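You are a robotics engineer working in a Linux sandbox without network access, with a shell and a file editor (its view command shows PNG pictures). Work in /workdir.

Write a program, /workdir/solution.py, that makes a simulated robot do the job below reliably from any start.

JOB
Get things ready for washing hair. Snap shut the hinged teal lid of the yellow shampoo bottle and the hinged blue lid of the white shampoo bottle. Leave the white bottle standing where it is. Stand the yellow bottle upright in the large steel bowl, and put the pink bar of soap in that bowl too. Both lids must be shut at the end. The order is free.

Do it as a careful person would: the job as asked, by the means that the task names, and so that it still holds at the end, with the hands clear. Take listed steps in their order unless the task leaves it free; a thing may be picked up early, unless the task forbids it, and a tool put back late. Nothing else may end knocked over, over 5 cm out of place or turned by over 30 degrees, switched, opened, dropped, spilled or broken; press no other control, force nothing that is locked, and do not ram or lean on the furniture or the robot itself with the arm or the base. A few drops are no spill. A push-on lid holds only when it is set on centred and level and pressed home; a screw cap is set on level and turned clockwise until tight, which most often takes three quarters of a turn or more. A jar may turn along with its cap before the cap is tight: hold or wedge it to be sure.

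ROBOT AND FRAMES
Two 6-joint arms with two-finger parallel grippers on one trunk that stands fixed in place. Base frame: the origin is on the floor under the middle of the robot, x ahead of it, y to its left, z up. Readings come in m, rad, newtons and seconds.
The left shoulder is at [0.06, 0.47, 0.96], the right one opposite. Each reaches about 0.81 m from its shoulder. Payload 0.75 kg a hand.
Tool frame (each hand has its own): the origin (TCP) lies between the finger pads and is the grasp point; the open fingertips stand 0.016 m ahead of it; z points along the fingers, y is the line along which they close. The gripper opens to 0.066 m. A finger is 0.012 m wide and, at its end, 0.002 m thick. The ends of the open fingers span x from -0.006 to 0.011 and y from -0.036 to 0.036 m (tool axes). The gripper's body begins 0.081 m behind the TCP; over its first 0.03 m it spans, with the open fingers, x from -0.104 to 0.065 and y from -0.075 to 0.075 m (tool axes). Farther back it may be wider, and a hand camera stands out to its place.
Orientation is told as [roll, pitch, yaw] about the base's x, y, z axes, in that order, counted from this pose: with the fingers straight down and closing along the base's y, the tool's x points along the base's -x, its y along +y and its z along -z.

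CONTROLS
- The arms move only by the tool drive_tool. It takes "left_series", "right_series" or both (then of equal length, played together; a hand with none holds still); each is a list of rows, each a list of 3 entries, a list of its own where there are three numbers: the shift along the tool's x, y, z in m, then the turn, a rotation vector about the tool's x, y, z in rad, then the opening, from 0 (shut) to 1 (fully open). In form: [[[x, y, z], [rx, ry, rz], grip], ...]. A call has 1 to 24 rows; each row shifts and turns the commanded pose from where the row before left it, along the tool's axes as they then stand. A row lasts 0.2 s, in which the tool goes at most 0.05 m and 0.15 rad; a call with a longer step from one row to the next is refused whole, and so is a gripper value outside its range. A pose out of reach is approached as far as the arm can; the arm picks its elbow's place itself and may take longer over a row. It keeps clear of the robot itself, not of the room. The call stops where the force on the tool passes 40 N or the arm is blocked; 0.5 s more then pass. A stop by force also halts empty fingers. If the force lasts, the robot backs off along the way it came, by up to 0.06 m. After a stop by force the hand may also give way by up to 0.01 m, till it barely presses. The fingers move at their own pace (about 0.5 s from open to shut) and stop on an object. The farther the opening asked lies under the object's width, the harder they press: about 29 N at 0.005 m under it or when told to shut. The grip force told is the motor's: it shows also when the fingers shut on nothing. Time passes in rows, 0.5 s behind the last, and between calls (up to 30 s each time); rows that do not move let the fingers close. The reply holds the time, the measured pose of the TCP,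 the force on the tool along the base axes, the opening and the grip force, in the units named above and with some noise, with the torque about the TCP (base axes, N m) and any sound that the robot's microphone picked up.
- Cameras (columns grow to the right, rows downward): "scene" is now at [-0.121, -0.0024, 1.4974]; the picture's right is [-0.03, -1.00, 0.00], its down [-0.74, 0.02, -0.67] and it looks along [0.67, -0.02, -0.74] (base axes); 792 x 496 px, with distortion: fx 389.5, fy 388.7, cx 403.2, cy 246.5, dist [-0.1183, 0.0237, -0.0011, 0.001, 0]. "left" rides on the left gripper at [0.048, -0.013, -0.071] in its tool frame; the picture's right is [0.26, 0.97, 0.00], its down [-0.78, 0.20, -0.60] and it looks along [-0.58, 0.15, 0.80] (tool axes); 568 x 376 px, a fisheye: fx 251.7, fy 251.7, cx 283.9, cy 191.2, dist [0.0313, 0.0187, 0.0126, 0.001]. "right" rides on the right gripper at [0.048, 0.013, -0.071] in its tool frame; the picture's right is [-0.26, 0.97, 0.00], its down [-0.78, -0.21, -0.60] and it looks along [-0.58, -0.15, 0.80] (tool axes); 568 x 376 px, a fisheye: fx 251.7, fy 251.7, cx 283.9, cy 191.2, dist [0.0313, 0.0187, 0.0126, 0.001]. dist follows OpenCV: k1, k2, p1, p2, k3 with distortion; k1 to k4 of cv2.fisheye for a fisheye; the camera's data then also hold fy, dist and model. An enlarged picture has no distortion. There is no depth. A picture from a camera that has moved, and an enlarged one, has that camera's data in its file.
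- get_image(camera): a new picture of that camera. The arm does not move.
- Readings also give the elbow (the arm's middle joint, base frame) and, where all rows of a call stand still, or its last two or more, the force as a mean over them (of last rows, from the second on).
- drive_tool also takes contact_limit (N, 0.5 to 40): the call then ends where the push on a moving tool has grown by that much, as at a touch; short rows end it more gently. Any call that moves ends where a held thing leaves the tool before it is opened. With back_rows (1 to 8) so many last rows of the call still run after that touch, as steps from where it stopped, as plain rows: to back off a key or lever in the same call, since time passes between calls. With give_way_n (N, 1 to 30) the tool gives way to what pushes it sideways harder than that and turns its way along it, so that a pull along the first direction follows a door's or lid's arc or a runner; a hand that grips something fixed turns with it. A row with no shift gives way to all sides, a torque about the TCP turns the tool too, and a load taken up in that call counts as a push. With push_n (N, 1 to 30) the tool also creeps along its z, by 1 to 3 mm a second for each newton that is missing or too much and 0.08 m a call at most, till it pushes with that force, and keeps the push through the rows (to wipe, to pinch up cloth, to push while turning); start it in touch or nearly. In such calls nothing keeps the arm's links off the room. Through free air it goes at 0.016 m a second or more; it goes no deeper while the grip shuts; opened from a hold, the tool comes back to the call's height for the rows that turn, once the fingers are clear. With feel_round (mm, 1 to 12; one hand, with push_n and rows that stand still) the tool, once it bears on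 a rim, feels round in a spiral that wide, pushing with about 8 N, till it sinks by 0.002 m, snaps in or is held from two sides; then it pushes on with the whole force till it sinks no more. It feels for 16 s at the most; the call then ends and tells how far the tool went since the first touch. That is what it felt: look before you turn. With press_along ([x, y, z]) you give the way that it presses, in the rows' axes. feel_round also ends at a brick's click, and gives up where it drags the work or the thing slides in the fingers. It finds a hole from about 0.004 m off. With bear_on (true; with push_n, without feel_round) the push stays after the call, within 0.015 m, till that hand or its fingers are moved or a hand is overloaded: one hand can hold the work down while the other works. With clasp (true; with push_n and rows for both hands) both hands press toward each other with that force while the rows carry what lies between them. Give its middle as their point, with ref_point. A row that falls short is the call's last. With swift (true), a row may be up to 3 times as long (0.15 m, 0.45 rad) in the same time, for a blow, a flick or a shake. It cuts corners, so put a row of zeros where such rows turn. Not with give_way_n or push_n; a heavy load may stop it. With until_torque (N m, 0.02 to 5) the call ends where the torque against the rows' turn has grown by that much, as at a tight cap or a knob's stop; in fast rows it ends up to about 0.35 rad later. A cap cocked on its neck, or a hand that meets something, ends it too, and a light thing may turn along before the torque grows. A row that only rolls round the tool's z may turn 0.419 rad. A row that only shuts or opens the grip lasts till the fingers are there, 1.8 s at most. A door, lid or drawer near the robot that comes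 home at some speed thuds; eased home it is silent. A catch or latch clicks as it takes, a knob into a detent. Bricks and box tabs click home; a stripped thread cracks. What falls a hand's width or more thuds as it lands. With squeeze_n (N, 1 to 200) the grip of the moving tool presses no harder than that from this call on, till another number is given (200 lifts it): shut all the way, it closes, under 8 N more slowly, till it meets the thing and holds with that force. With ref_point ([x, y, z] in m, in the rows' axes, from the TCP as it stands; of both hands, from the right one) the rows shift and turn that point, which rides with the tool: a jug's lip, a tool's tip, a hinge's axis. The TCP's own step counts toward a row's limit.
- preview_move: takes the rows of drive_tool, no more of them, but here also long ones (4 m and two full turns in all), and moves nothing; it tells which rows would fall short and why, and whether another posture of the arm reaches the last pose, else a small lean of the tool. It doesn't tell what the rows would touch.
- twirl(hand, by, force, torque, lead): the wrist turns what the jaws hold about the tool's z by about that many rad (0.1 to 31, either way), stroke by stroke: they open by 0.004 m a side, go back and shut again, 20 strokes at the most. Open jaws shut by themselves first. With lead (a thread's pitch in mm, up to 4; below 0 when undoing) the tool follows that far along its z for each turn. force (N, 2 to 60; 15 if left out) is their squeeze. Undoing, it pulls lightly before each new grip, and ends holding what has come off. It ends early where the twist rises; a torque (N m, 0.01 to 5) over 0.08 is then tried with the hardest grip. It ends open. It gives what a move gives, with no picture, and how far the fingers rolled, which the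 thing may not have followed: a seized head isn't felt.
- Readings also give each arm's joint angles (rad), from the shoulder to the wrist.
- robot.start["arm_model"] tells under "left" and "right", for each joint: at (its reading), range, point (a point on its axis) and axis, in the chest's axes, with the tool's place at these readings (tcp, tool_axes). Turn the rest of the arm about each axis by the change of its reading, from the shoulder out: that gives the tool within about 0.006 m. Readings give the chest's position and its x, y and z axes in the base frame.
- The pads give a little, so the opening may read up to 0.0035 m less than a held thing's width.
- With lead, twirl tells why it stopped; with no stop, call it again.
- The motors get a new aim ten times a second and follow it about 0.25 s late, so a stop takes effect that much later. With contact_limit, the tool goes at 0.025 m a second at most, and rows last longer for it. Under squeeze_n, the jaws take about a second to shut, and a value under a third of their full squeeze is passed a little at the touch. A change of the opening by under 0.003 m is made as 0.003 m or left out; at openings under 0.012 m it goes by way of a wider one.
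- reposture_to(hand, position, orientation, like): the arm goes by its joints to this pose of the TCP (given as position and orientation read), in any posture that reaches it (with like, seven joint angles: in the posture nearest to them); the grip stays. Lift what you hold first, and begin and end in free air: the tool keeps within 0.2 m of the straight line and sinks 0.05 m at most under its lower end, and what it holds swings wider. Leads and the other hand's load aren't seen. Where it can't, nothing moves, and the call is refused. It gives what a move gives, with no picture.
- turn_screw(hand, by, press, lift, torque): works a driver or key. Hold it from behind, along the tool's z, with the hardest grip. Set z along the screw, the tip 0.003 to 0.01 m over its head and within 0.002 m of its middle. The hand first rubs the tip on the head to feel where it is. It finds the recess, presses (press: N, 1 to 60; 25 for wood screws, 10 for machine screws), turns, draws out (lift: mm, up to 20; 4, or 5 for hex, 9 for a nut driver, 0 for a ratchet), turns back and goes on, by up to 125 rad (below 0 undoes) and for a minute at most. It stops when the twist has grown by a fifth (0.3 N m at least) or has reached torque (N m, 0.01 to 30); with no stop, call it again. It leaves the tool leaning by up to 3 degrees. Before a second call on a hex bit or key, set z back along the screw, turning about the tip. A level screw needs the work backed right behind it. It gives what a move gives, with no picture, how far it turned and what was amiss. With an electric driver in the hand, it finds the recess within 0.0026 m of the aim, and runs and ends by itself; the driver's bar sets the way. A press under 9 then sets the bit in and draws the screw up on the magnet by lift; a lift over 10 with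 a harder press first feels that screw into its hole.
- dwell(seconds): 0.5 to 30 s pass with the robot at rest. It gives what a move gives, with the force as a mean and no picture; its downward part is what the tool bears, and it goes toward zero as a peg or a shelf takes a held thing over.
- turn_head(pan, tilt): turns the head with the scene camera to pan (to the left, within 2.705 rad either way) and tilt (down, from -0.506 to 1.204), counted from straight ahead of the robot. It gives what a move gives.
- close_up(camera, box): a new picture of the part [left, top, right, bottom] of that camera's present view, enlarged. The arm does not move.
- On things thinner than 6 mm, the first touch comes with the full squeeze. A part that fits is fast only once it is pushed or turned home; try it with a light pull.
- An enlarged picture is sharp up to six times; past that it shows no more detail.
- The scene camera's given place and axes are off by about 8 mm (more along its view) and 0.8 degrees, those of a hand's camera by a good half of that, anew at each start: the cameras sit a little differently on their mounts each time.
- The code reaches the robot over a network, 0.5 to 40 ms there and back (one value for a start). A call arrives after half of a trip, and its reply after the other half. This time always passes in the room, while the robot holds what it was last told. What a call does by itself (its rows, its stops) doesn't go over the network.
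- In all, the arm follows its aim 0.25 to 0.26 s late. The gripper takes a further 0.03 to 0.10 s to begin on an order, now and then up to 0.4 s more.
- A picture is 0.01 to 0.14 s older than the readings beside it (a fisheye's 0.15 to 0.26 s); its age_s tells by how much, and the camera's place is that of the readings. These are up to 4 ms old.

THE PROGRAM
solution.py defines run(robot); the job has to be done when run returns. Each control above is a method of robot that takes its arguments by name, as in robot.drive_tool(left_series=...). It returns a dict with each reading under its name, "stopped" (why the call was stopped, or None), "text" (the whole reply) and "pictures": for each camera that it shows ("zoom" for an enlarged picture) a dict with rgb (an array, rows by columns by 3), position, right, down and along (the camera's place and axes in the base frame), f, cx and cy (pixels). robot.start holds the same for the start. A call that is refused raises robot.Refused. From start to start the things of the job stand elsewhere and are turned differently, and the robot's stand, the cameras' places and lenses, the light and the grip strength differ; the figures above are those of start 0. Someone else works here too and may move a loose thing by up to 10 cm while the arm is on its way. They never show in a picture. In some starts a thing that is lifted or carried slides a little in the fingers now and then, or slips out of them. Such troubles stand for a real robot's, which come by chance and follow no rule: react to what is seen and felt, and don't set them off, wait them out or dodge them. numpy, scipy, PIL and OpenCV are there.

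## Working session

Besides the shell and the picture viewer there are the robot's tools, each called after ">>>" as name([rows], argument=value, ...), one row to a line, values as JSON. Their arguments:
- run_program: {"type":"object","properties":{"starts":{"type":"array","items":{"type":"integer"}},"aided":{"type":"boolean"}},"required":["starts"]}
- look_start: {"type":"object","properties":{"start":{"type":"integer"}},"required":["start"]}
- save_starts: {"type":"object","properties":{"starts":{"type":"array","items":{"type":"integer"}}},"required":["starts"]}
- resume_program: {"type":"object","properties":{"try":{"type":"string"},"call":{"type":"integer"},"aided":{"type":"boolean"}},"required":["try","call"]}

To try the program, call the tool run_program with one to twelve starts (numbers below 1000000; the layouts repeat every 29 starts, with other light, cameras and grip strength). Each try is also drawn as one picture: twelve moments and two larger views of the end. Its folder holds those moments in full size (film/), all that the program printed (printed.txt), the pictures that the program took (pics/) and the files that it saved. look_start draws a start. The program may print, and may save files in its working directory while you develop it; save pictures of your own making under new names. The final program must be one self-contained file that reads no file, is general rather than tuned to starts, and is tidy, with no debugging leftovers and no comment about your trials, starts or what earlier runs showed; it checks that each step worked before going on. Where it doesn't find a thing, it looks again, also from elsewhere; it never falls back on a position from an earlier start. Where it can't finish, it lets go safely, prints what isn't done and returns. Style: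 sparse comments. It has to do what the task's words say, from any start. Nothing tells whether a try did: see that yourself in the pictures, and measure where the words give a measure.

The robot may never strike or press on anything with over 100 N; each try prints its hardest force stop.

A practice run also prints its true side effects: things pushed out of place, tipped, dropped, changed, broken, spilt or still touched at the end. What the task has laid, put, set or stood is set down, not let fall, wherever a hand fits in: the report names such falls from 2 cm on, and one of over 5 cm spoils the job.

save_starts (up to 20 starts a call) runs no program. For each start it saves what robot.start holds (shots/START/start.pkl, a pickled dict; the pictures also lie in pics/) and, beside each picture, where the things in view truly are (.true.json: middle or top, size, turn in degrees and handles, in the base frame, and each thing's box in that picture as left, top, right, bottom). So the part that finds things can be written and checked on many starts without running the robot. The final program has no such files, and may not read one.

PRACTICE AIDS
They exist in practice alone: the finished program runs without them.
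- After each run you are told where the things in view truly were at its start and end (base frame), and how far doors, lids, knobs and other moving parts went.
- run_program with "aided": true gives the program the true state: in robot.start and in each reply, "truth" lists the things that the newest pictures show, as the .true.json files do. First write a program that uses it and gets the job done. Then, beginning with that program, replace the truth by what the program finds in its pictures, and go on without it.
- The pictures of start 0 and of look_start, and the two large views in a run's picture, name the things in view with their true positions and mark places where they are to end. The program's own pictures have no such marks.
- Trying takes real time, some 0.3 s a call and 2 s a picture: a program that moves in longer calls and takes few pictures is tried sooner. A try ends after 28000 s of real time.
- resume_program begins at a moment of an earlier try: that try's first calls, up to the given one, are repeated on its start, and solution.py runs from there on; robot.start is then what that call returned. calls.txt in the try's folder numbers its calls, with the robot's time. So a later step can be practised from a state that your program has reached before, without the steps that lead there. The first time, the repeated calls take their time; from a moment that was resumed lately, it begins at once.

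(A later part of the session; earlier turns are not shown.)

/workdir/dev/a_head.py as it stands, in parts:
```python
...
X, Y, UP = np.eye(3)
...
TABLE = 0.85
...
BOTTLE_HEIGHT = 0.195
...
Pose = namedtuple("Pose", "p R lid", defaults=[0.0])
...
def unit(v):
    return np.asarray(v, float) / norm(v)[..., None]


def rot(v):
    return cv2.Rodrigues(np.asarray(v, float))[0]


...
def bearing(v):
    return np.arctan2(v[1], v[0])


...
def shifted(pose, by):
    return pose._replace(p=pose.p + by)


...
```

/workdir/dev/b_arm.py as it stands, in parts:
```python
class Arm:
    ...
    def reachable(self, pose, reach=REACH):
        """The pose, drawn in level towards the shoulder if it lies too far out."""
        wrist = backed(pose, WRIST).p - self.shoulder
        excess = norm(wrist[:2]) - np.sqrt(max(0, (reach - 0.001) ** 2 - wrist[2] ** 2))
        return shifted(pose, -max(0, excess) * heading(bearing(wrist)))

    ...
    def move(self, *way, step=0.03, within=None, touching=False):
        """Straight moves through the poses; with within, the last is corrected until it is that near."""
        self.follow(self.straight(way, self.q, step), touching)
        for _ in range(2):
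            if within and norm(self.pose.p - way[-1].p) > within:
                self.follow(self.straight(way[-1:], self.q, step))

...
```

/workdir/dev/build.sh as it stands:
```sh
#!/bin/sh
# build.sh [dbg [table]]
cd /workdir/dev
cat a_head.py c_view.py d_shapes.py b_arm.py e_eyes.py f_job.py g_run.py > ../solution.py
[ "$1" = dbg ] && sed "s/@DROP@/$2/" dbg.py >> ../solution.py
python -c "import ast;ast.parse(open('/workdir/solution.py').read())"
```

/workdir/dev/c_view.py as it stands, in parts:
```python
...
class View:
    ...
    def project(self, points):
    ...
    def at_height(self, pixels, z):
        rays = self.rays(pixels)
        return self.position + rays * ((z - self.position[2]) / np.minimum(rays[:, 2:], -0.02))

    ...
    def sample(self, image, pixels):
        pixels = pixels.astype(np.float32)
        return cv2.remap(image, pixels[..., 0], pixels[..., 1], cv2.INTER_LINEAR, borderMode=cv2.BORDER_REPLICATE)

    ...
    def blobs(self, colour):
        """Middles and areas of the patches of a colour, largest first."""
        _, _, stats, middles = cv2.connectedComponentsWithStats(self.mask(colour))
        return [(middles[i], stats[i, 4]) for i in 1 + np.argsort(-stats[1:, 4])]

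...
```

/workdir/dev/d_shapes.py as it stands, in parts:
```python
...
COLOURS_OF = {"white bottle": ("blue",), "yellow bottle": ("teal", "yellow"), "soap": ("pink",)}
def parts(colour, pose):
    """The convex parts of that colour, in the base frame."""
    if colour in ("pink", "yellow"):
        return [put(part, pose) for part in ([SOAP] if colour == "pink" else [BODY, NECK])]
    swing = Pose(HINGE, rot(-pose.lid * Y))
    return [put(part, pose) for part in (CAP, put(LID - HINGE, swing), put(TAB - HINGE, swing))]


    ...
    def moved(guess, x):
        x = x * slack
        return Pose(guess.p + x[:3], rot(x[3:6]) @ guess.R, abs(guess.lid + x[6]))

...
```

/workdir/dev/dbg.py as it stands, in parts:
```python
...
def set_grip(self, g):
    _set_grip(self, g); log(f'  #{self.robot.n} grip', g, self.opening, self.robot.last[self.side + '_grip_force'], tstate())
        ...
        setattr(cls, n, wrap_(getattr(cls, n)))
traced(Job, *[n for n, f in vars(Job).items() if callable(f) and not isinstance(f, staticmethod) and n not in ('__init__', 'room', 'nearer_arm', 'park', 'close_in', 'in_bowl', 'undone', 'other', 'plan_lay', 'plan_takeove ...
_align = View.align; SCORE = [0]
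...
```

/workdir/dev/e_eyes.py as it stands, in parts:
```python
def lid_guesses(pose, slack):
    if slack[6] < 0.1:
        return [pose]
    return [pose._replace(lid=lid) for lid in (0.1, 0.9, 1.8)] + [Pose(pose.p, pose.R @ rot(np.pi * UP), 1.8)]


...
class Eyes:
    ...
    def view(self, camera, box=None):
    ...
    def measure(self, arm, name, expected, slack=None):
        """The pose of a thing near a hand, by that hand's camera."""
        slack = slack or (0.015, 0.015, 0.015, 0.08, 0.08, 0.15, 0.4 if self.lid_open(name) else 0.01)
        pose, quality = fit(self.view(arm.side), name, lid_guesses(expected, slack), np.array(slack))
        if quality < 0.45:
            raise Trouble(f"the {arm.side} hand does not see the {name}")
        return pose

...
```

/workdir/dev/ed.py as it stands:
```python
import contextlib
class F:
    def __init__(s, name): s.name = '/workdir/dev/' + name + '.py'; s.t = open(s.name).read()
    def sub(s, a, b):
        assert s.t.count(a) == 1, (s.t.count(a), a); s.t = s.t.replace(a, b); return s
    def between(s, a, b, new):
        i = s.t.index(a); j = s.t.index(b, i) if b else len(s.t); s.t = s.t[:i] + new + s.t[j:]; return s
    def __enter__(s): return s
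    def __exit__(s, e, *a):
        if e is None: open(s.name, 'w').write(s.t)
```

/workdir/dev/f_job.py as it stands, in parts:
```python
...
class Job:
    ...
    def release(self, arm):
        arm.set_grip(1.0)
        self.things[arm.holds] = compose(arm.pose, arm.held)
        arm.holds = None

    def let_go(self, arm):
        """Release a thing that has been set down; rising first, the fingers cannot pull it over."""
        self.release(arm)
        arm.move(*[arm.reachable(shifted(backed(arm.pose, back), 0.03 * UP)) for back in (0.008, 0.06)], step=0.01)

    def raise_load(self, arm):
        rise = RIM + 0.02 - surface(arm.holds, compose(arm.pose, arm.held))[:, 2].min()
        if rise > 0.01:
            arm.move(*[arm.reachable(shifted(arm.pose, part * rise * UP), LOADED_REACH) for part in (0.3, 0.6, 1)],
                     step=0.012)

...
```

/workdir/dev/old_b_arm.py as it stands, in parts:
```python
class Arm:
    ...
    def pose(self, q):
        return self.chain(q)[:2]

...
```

```bash
cd /workdir/dev; sed -n 112,147p ../runs/027_start126/log.txt | grep -v "white" | sed 's/err \[[^]]*\] [0-9.]*d F/F/; s/dq.*op/op/; s/  */ /g' | cut -c1-180;  sed -n 171,215p ../runs/027_start126/log.txt | grep -v "white" | sed 's/err \[[^]]*\] [0-9.]*d F/F/; s/dq.*op/op/; s/  */ /g' | cut -c1-180
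```

```text
> plan_bottle
< plan_bottle 5.3s Pose(p=([ 0. , -0.001, -0.003]), R=([[-0.007, 1. , 0.015], [ 0.454, 0.016, -0.891], [-0.891, 0. , -0.454]]), lid=0.0)
 #91 l t=118.8 to [0.526 0.286 1.069] F [0. 2. 5.] q [ 1.63 1.15 1.14 -1.66] op 0.066 
 fit33 yellow bottle q=0.88 p [0.552 0.221 1.05 ] yaw 15 up [3. 5.2] lid 3 moved [ 5.1 -2.5 11.7] | err [ 1.8 -2. 4.8] -1.6d lid -0.0 0.0s
 fit34 yellow bottle q=0.88 p [0.552 0.221 1.05 ] yaw 15 up [2.9 5.4] lid 3 moved [-0.3 0.3 0.2] | err [ 1.5 -1.7 5. ] -1.3d lid -0.0 0.0s
 #94 l t=120.7 to [0.545 0.246 1.06 ] F [-16. 2. -2.] q [ 1.51 1.17 1.1 -1.63] op 0.066 
 #95 l t=121.8 to [0.545 0.246 1.06 ] F [18. -4. -0.] q [ 1.52 1.17 1.11 -1.65] op 0.066 
 fit35 yellow bottle q=0.89 p [0.55 0.226 1.05 ] yaw 17 up [2.9 5.6] lid 3 moved [-1.8 4.5 0.2] | err [-0.3 2.9 5.1] 0.6d lid -0.0 0.1s
 #97 l t=123.3 to [0.55 0.224 1.047] F [1. 2. 5.] q [ 1.53 1.18 1.01 -1.62] op 0.066 
> grasp yellow bottle
 #98 grip 0.0 0.0432 32.8 y[0.548, 0.223, 0.947] y106 t0
 #99 l t=126.1 to [0.551 0.224 1.067] F [ 6. 0. -11.] q [ 1.48 1.14 1.03 -1.54] op 0.0429 y[0.55, 0.224, 0.961] y106 t1
 fit36 yellow bottle q=0.89 p [0.55 0.224 1.061] yaw 22 up [ 4. -3.1] lid 3 moved [-0.7 -1.8 -2.4] | err [0.8 1.2 1.7] 5.9d lid -0.0 0.1s
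 #101 l t=128.7 to [0.551 0.224 1.192] F [-21. 3. -13.] q [ 1.09 0.98 1.23 -1.15] op 0.0426 y[0.55, 0.221, 1.097] y106 t2
> stand_bottle
 #102 l t=132.3 to [ 0.509 -0.023 1.19 ] F [-18. 20. -15.] q [ 0.83 0.15 0.67 -0.2 ] op 0.0417 y[0.519, -0.03, 1.097] y122 t9
 fit37 yellow bottle q=0.98 p [ 0.506 -0.024 1.192] yaw 34 up [-8. 4.] lid 3 moved [-1.7 0.5 3.1] | err [3.1 5.6 1. ] 2.2d lid -0.0 0.0s
 survey: missing [] score 0.59 shift [ 0.015 0.011 -0.004] bowl err [-2. -1.] y[0.519, -0.03, 1.098] y122 t9
 fit38 yellow bottle q=0.97 p [ 0.507 -0.028 1.191] yaw 33 up [-7.8 0.8] lid 3 moved [ 0.8 -3.4 0.8] | err [ 2.9 2.2 -0.3] 1.2d lid -0.0 0.0s
 #108 l t=135.5 to [ 0.515 -0.026 1.093] F [ 18. -18. 3.] q [ 1.05 0.19 0.53 -0.15] op 0.0417 y[0.516, -0.029, 1.002] y125 t2
 #109 l t=137.2 to [ 0.515 -0.026 1.062] F [ 2. -2. 3.] q [ 1.16 0.23 0.41 -0.19] op 0.0414 y[0.514, -0.03, 0.969] y125 t2
 #110 l t=140.3 to [ 0.49 -0.044 1.051] F [ 19. -19. -1.] q [ 1.21 0.13 0.36 -0.08] op 0.0411 s[0.454, -0.076, 0.869] y127 t3 y[0.488, -0.048, 0.953] y124 t4
 #111 nudge [ 488.4 -45.6 1043.6] [ 18. -18. -0.] y[0.488, -0.048, 0.952] y124 t4
 #112 nudge [ 488.3 -45.7 1043.6] [ 16. -17. 0.] s[0.454, -0.076, 0.869] y128 t3 y[0.488, -0.049, 0.952] y124 t4
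> release
 #113 grip 1.0 0.066 0.0 y[0.493, -0.046, 0.952] y124 t1 ylid 0.0
 #114 l t=145.9 to [ 0.456 -0.004 1.104] F [ 14. -19. 0.] q [ 1.38 0.14 0.41 -0.09] op 0.066 y[0.475, 0.0, 0.999] y123 t13 ylid 0.1
> take_stock
 #115 l t=150.9 to [0.25 0.52 1.2 ] F [10. 0. 9.] q [ 1.51 0.03 2.05 -0.29] op 0.066 s[0.452, -0.086, 0.869] y137 t13 y[0.498, 0.003, 0.941] y177 t40 ylid -0.0 b[0.473, -0.063, 0.9
 fit40 yellow bottle q=0.59 p [0.435 0.047 1.047] yaw -20 up [0.5 1.5] lid 87 moved [ -5.3 -12.5 0.6] | err [-54.2 -24.3 17.6] 73.0d lid -0.0 0.3s
 fit41 yellow bottle q=0.46 p [0.677 0.084 0.872] yaw 82 up [46.2 33.8] lid 114 moved [17. 5.1 0.1] | err [ 187.8 12.6 -156.9] -5.6d lid -0.0 0.1s
 fit42 yellow bottle q=0.51 p [0.504 0.062 0.999] yaw 12 up [-5.7 15. ] lid 90 moved [ 1.6 -2.7 -1.5] | err [ 15.4 -9. -30.5] -74.9d lid -0.0 0.2s
 fit43 soap q=0.98 p [ 0.449 -0.088 0.869] yaw 136 up [3.9 8.2] lid 0 moved [-18.6 -17.7 -0.8] | err [-3.3 -1.9 0.3] -0.6d lid 0 0.0s
 survey: missing [] score 0.66 shift [ 0.015 0.011 -0.006] bowl err [-4. -0.] 
> shut yellow bottle
< shut TROUBLE the left hand does not see the yellow bottle
> take_stock
 #139 l t=183.5 to [0.25 0.52 1.2 ] F [ 3. -2. -9.] q [ 1.5 0.01 2.06 -0.27] op 0.066 
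 fit53 yellow bottle q=0.59 p [0.435 0.046 1.048] yaw -19 up [0.9 4.2] lid 87 moved [-1. -0.6 0.7] | err [-54.4 -25. 18.6] 73.7d lid -0.0 0.1s
 fit54 yellow bottle q=0.59 p [0.435 0.046 1.048] yaw -19 up [0.9 4.2] lid 87 moved [-1. -0.6 0.7] | err [-54.4 -25. 18.6] 73.7d lid -0.0 0.3s
 fit55 yellow bottle q=0.53 p [0.648 0.081 0.876] yaw -141 up [40.1 40.8] lid 15 moved [-13. 2.7 3.9] | err [ 158.9 10.1 -153.1] -48.1d lid -0.0 0.2s
 fit56 yellow bottle q=0.98 p [0.488 0.065 1.014] yaw 84 up [-3.6 37.7] lid 1 moved [-16.2 0.5 14.1] | err [ -1.4 -5.9 -14.9] -3.3d lid -0.0 0.1s
 fit57 soap q=0.96 p [ 0.448 -0.087 0.869] yaw 135 up [ 3.6 14.8] lid 0 moved [-0.6 0.2 -0. ] | err [-3.9 -1.3 0.3] -1.5d lid 0 0.0s
 survey: missing [] score 0.66 shift [ 0.015 0.011 -0.005] bowl err [-3. -0.] 
> right_bottle
> plan_righting
< plan_righting 0.3s (<<run_path>.Arm object at 0x7ff143f58ec0>, (-0.5235987755982988), (-1.0471975511965976), 3.141592653589793)
 #147 l t=189.4 to [0.484 0.098 1.078] F [-19. 14. -8.] q [ 0.81 0.4 1.45 -0.87] op 0.066 
 fit58 yellow bottle q=0.88 p [0.489 0.065 1.015] yaw 84 up [-2.1 37.5] lid 1 moved [1.6 0. 1.2] | err [ 0.2 -5.8 -13.6] -3.5d lid -0.0 0.0s
 #149 l t=191.0 to [0.489 0.075 1.04 ] F [ 4. -2. 7.] q [ 0.86 0.41 1.37 -0.93] op 0.066 
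 fit59 yellow bottle q=0.91 p [0.491 0.066 1.017] yaw 79 up [-1.9 38.1] lid 1 moved [1.8 1.1 1.2] | err [ 2. -4.8 -12.4] -8.2d lid -0.0 0.0s
 #151 l t=192.4 to [0.491 0.061 1.015] F [-19. 15. -5.] q [ 0.83 0.41 1.34 -0.92] op 0.066 
> grasp yellow bottle
 #152 grip 0.0 0.0399 32.5 y[0.497, 0.002, 0.941] y177 t40
 #153 l t=197.5 to [ 0.476 -0.05 1.071] F [ 18. -13. -5.] q [ 0.86 0.85 0.96 -1.09] op 0.0396 s[0.429, -0.091, 0.881] y114 t49 y[0.486, -0.071, 0.96] y173 t13 b[0.474, -0.064, 0.91
 fit60 yellow bottle q=0.82 p [ 0.479 -0.049 1.057] yaw 77 up [-2.2 12.6] lid 1 moved [-0.8 -2.4 2.8] | err [ 3. 2.6 -1. ] -6.0d lid -0.0 0.0s
 fit61 yellow bottle q=0.68 p [ 0.481 -0.057 1.059] yaw 82 up [-2.3 6.6] lid 1 moved [ 2.5 -8.4 1.9] | err [ 5.5 -5.8 0.9] -1.3d lid -0.0 0.0s
 #157 l t=199.0 to [ 0.476 -0.044 1.054] F [-23. 20. -11.] q [ 0.68 0.7 1.11 -0.9 ] op 0.0396 s[0.43, -0.088, 0.879] y114 t48 y[0.477, -0.06, 0.97] y172 t7
 fit62 yellow bottle q=0.82 p [ 0.473 -0.046 1.069] yaw 80 up [0. 6.9] lid 1 moved [-2.2 8.7 -0.9] | err [ 2.6 3.3 -0.3] -2.8d lid -0.0 0.0s
 fit63 yellow bottle q=0.31 p [ 0.476 -0.05 1.072] yaw 65 up [0.8 7.7] lid 1 moved [ 3. -4. 3.1] | err [ 5.7 -0.7 2.8] -17.4d lid -0.0 0.0s
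 #161 l t=200.6 to [ 0.46 -0.031 1.065] F [ 20. -17. -1.] q [ 0.69 0.58 1.2 -0.82] op 0.0396 s[0.434, -0.089, 0.876] y122 t41 y[0.461, -0.036, 0.963] y172 t3
> take_stock
 #162 l t=204.3 to [0.39 0.031 1.185] F [ 7. -6. -6.] q [ 0.84 0.55 1.37 -0.72] op 0.0396 s[0.431, -0.085, 0.876] y125 t40 y[0.393, 0.022, 1.096] y172 t4 b[0.469, -0.058, 0.912] y8
 fit65 soap q=0.99 p [ 0.43 -0.092 0.869] yaw 120 up [ 6. 11.7] lid 0 moved [-14. -9.2 -0. ] | err [-0.5 -7. -6.7] -5.1d lid 0 0.0s
 survey: missing [] score 0.62 shift [ 0.015 0.011 -0.005] bowl err [-2. -1.] y[0.393, 0.023, 1.096] y172 t4
> stand_bottle
 #167 l t=206.9 to [0.434 0.019 1.186] F [-15. 18. -17.] q [ 0.84 0.04 1.14 -0.02] op 0.0396 y[0.439, 0.009, 1.097] y-153 t6
 fit66 yellow bottle q=0.85 p [0.434 0.016 1.191] yaw 119 up [-0.5 2.1] lid 1 moved [ 1.4 -0.5 -1.4] | err [ 6. 3.6 -4.8] 1.5d lid -0.0 0.0s
 survey: missing [] score 0.60 shift [ 0.015 0.011 -0.005] bowl err [-3. -1.] y[0.439, 0.009, 1.098] y-153 t6
 fit67 yellow bottle q=1.00 p [0.435 0.014 1.188] yaw 117 up [-3.9 2.2] lid 1 moved [ 1. -2.4 -1. ] | err [ 7. 2.2 -7.8] 0.1d lid -0.0 0.0s
 #173 l t=210.5 to [ 0.466 -0.019 1.089] F [-18. 20. -11.] q [0.82 0.04 1.04 0.01] op 0.0396 y[0.468, -0.023, 0.996] y-151 t2
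 #174 l t=212.4 to [ 0.485 -0.042 1.056] F [-13. 16. -8.] q [0.71 0.03 1.01 0.04] op 0.0396 y[0.486, -0.046, 0.965] y-150 t2
 #175 l t=213.5 to [ 0.481 -0.044 1.054] F [ 21. -25. 6.] q [0.73 0.03 1. 0.02] op 0.0396 s[0.431, -0.085, 0.877] y126 t43 y[0.479, -0.05, 0.959] y-152 t2
 #176 nudge [ 478.6 -46.1 1045.9] [ 22. -26. 6.] s[0.43, -0.085, 0.877] y126 t45 y[0.479, -0.05, 0.954] y-152 t2
 #177 nudge [ 478.1 -45.5 1044.5] [ 22. -25. 5.] s[0.43, -0.085, 0.877] y126 t46 y[0.478, -0.05, 0.952] y-152 t2
 #178 nudge [ 478.2 -45.4 1044.4] [ 22. -25. 7.] s[0.43, -0.085, 0.877] y126 t45
 #179 nudge [ 478.1 -45.3 1044.4] [ 21. -25. 9.] s[0.43, -0.085, 0.877] y125 t45
> release
```

View /workdir/runs/027_start126/film.png

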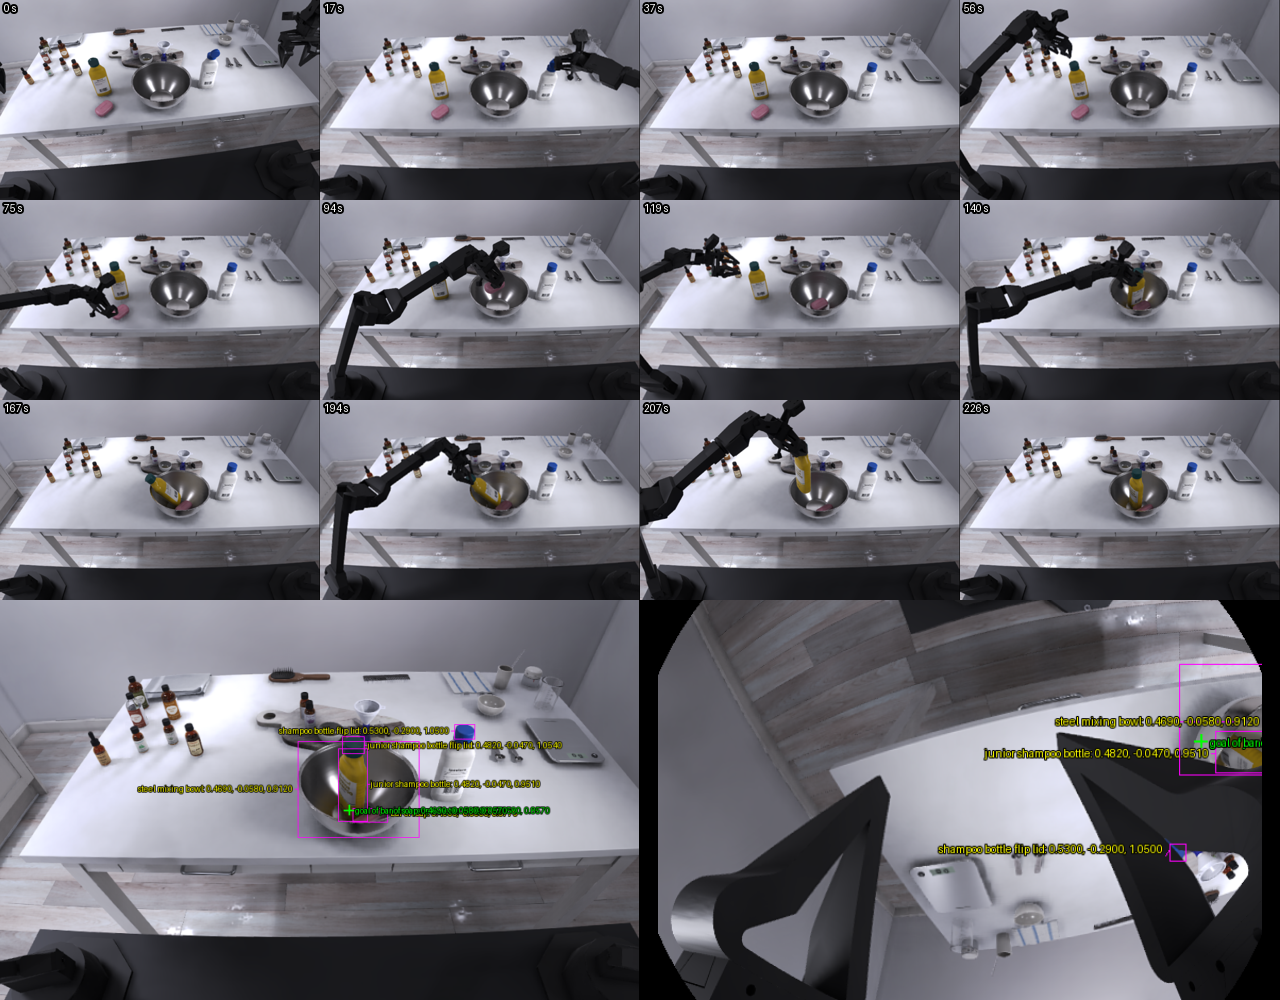

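```bash
cd /workdir/dev; cat > /tmp/e.py <<'EOF'
from ed import F
with F('e_eyes') as f:
    f.between("def lid_guesses(", "class Eyes:", '''def lid_guesses(pose, slack):
    if slack[6] < 0.1:
        return [pose]
    guesses = [pose._replace(lid=lid) for lid in (0.1, 0.9, 1.8)]
    if pose.lid < 0.1:
        # A lid that looked shut has not shown on which side its hinge is.
        guesses.append(Pose(pose.p, pose.R @ rot(np.pi * UP), 1.8))
    return guesses


def hunches(name, view, pixel):
    """Groups of poses that a patch of a thing's colour may stand for, each group with its slack."""
    least = view.fisheye * np.array([0, 0, 0.02, 0.1, 0.1, 0, 0])
    if name == "soap":
        p = view.at_height(pixel, TABLE + 0.022)[0] - 0.005 * UP
        guesses = [Pose(p, rot(yaw * UP)) for yaw in np.arange(4) * np.pi / 4]
        yield guesses, np.maximum(least, [0.03, 0.03, 0.004, 0.1, 0.1, 1, 0.01])
        return
    p = view.at_height(pixel, TABLE + BOTTLE_HEIGHT + 0.006)[0] - 0.005 * UP
    guesses = [Pose(p, rot(yaw * UP), lid) for yaw in np.arange(8) * np.pi / 4 for lid in (0.1, 1.8)]
    yield guesses, np.maximum(least, [0.03, 0.03, 0.004, 0.03, 0.015, 1, 0.5])
    bodies = view.blobs("yellow")[:3]
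    if name != "yellow bottle" or not bodies:
        return
    # It may lie on the table or lean on the bowl.
    for cap_height, body_heights, spread in ((0.022, [0.022], 0.003), (0.16, [0.05, 0.11], 0.02)):
        cap, guesses = view.at_height(pixel, TABLE + cap_height)[0], []
        for (body, _), height in product(bodies, body_heights):
            axis = unit(cap - view.at_height(body, TABLE + height)[0])
            R = rot(np.arccos(axis[2]) * unit(np.cross(UP, axis))) @ rot(bearing(axis) * UP)
            guesses += [Pose(cap, R @ rot(turn * UP), lid) for turn in (0, np.pi) for lid in (0.1, 1.8)]
        yield guesses, np.maximum(least, [0.03, 0.03, spread, 10 * spread, 10 * spread, 0.3, 0.5])


''')
with F('d_shapes') as f:
    f.between("        # A lid must lie where", "    mask = view.mask", '''        if view.fisheye:
            return result.cost, guess, result.x
        # With no finger in front of it, a lid must lie where the picture shows its colour.
        middle = parts(COLOURS_OF[name][0], moved(guess, result.x))[0 if name == "soap" else 1]
        middle = 0.6 * middle + 0.4 * middle.mean(0)
        return result.cost - 25 * view.sample(mask, view.project(middle)[None]).mean(), guess, result.x

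''')
with F('f_job') as f:
    f.sub("for _ in range(int(0.065 / step)):", "for _ in range(int((0.07 + 0.01 * self.attempt) / step)):")
    f.sub('''        if "click" in arm.heard:
            self.eyes.snapped.add(name)
            self.eyes.touched[name] = self.things[name] = self.things[name]._replace(lid=0.0)
        arm.move(above, step=0.012, touching=True)
        arm.set_grip(1.0)
''', '''        try:
            arm.move(above, step=0.012, touching=True)
            arm.set_grip(1.0)
        finally:
            if "click" in arm.heard:
                self.eyes.snapped.add(name)
                self.eyes.touched[name] = self.things[name] = self.things[name]._replace(lid=0.0)
''')
    f.between("    def let_go(", "    def raise_load(", '''    def let_go(self, arm):
        """Release a thing that has been set down. A finger left touching it could hook it, so centre them first."""
        name = arm.holds
        self.release(arm)
        with suppress(Trouble):
            for _ in range(3):
                self.things[name] = self.eyes.measure(arm, name, self.things[name])
                aside = (self.things[name].p - arm.pose.p) @ arm.pose.R[:, 1]
                if abs(aside) < 0.004:
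                    break
                arm.move(shifted(arm.pose, np.clip(aside, -0.01, 0.01) * arm.pose.R[:, 1]), step=0.005)
        back = -arm.pose.R[:, 2]
        if back[2] < 0.7:
            back = unit(back * [1, 1, 0.2])
        arm.move(*[arm.reachable(shifted(arm.pose, far * back + rise * UP))
                   for far, rise in ((0.03, 0), (0.06, 0.04))], step=0.01)

''')
EOF
PYTHONPATH=. python /tmp/e.py; sed -i "s/'raise_load', 'let_go', /'raise_load', /" dbg.py; ./build.sh dbg; cat t_find2.py | head -30
```

```text
exec(open('/workdir/dev/offline.py').read())
import re
from multiprocessing import Pool
Eyes.zoom = lambda self, camera, view, points, margin: view
def one(d):
    s = int(d.split('start')[1]); job = make(s % 29); true = dict(job.things); out = []
    shift = np.array(re.search(r'shift \[([^]]*)\]', open(d + '/log.txt').read())[1].split(), float)
    for z in sorted(glob.glob(d + '/pics/*_zoom.png'))[1:3]:
        v = View(load(z), shift)
        for n in LIDDED:
            u = v.project(true[n].p[None])[0]
            if abs(u[0] / v.size[0] - .5) < .2 and 0 < u[1] < v.size[1] * .7:
                job.things.clear(); p = job.eyes.find(n, 'scene', v)
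                e = None if p is None else np.degrees([wrap(bearing(p.R[:, 0]) - bearing(true[n].R[:, 0])), p.lid - true[n].lid]).round()
                out.append((d[-12:], n, e))
    return out
R = sum(Pool(4).map(one, sorted(glob.glob('/workdir/runs/02[0125]_*'))), [])
print(len(R), [r for r in R if r[2] is None or np.abs(r[2]).max() > 8])
job = make(24)
L = open('/workdir/runs/022_start24/log.txt').read()
pic = [p for p in sorted(glob.glob('/workdir/runs/022_start24/pics/*_left.png'))][-6:]
for p in pic:
    sl = np.array((0.015, 0.015, 0.015, 0.08, 0.08, 0.15, 0.4)); e = Pose(np.array([.42, .318, 1.05]), rot(np.radians(-95) * UP))
    r, q = fit(View(load(p)), 'yellow bottle', lid_guesses(e, sl), sl); print(p[-12:], r and (r.p, round(r.lid, 2)), round(q, 2))
```

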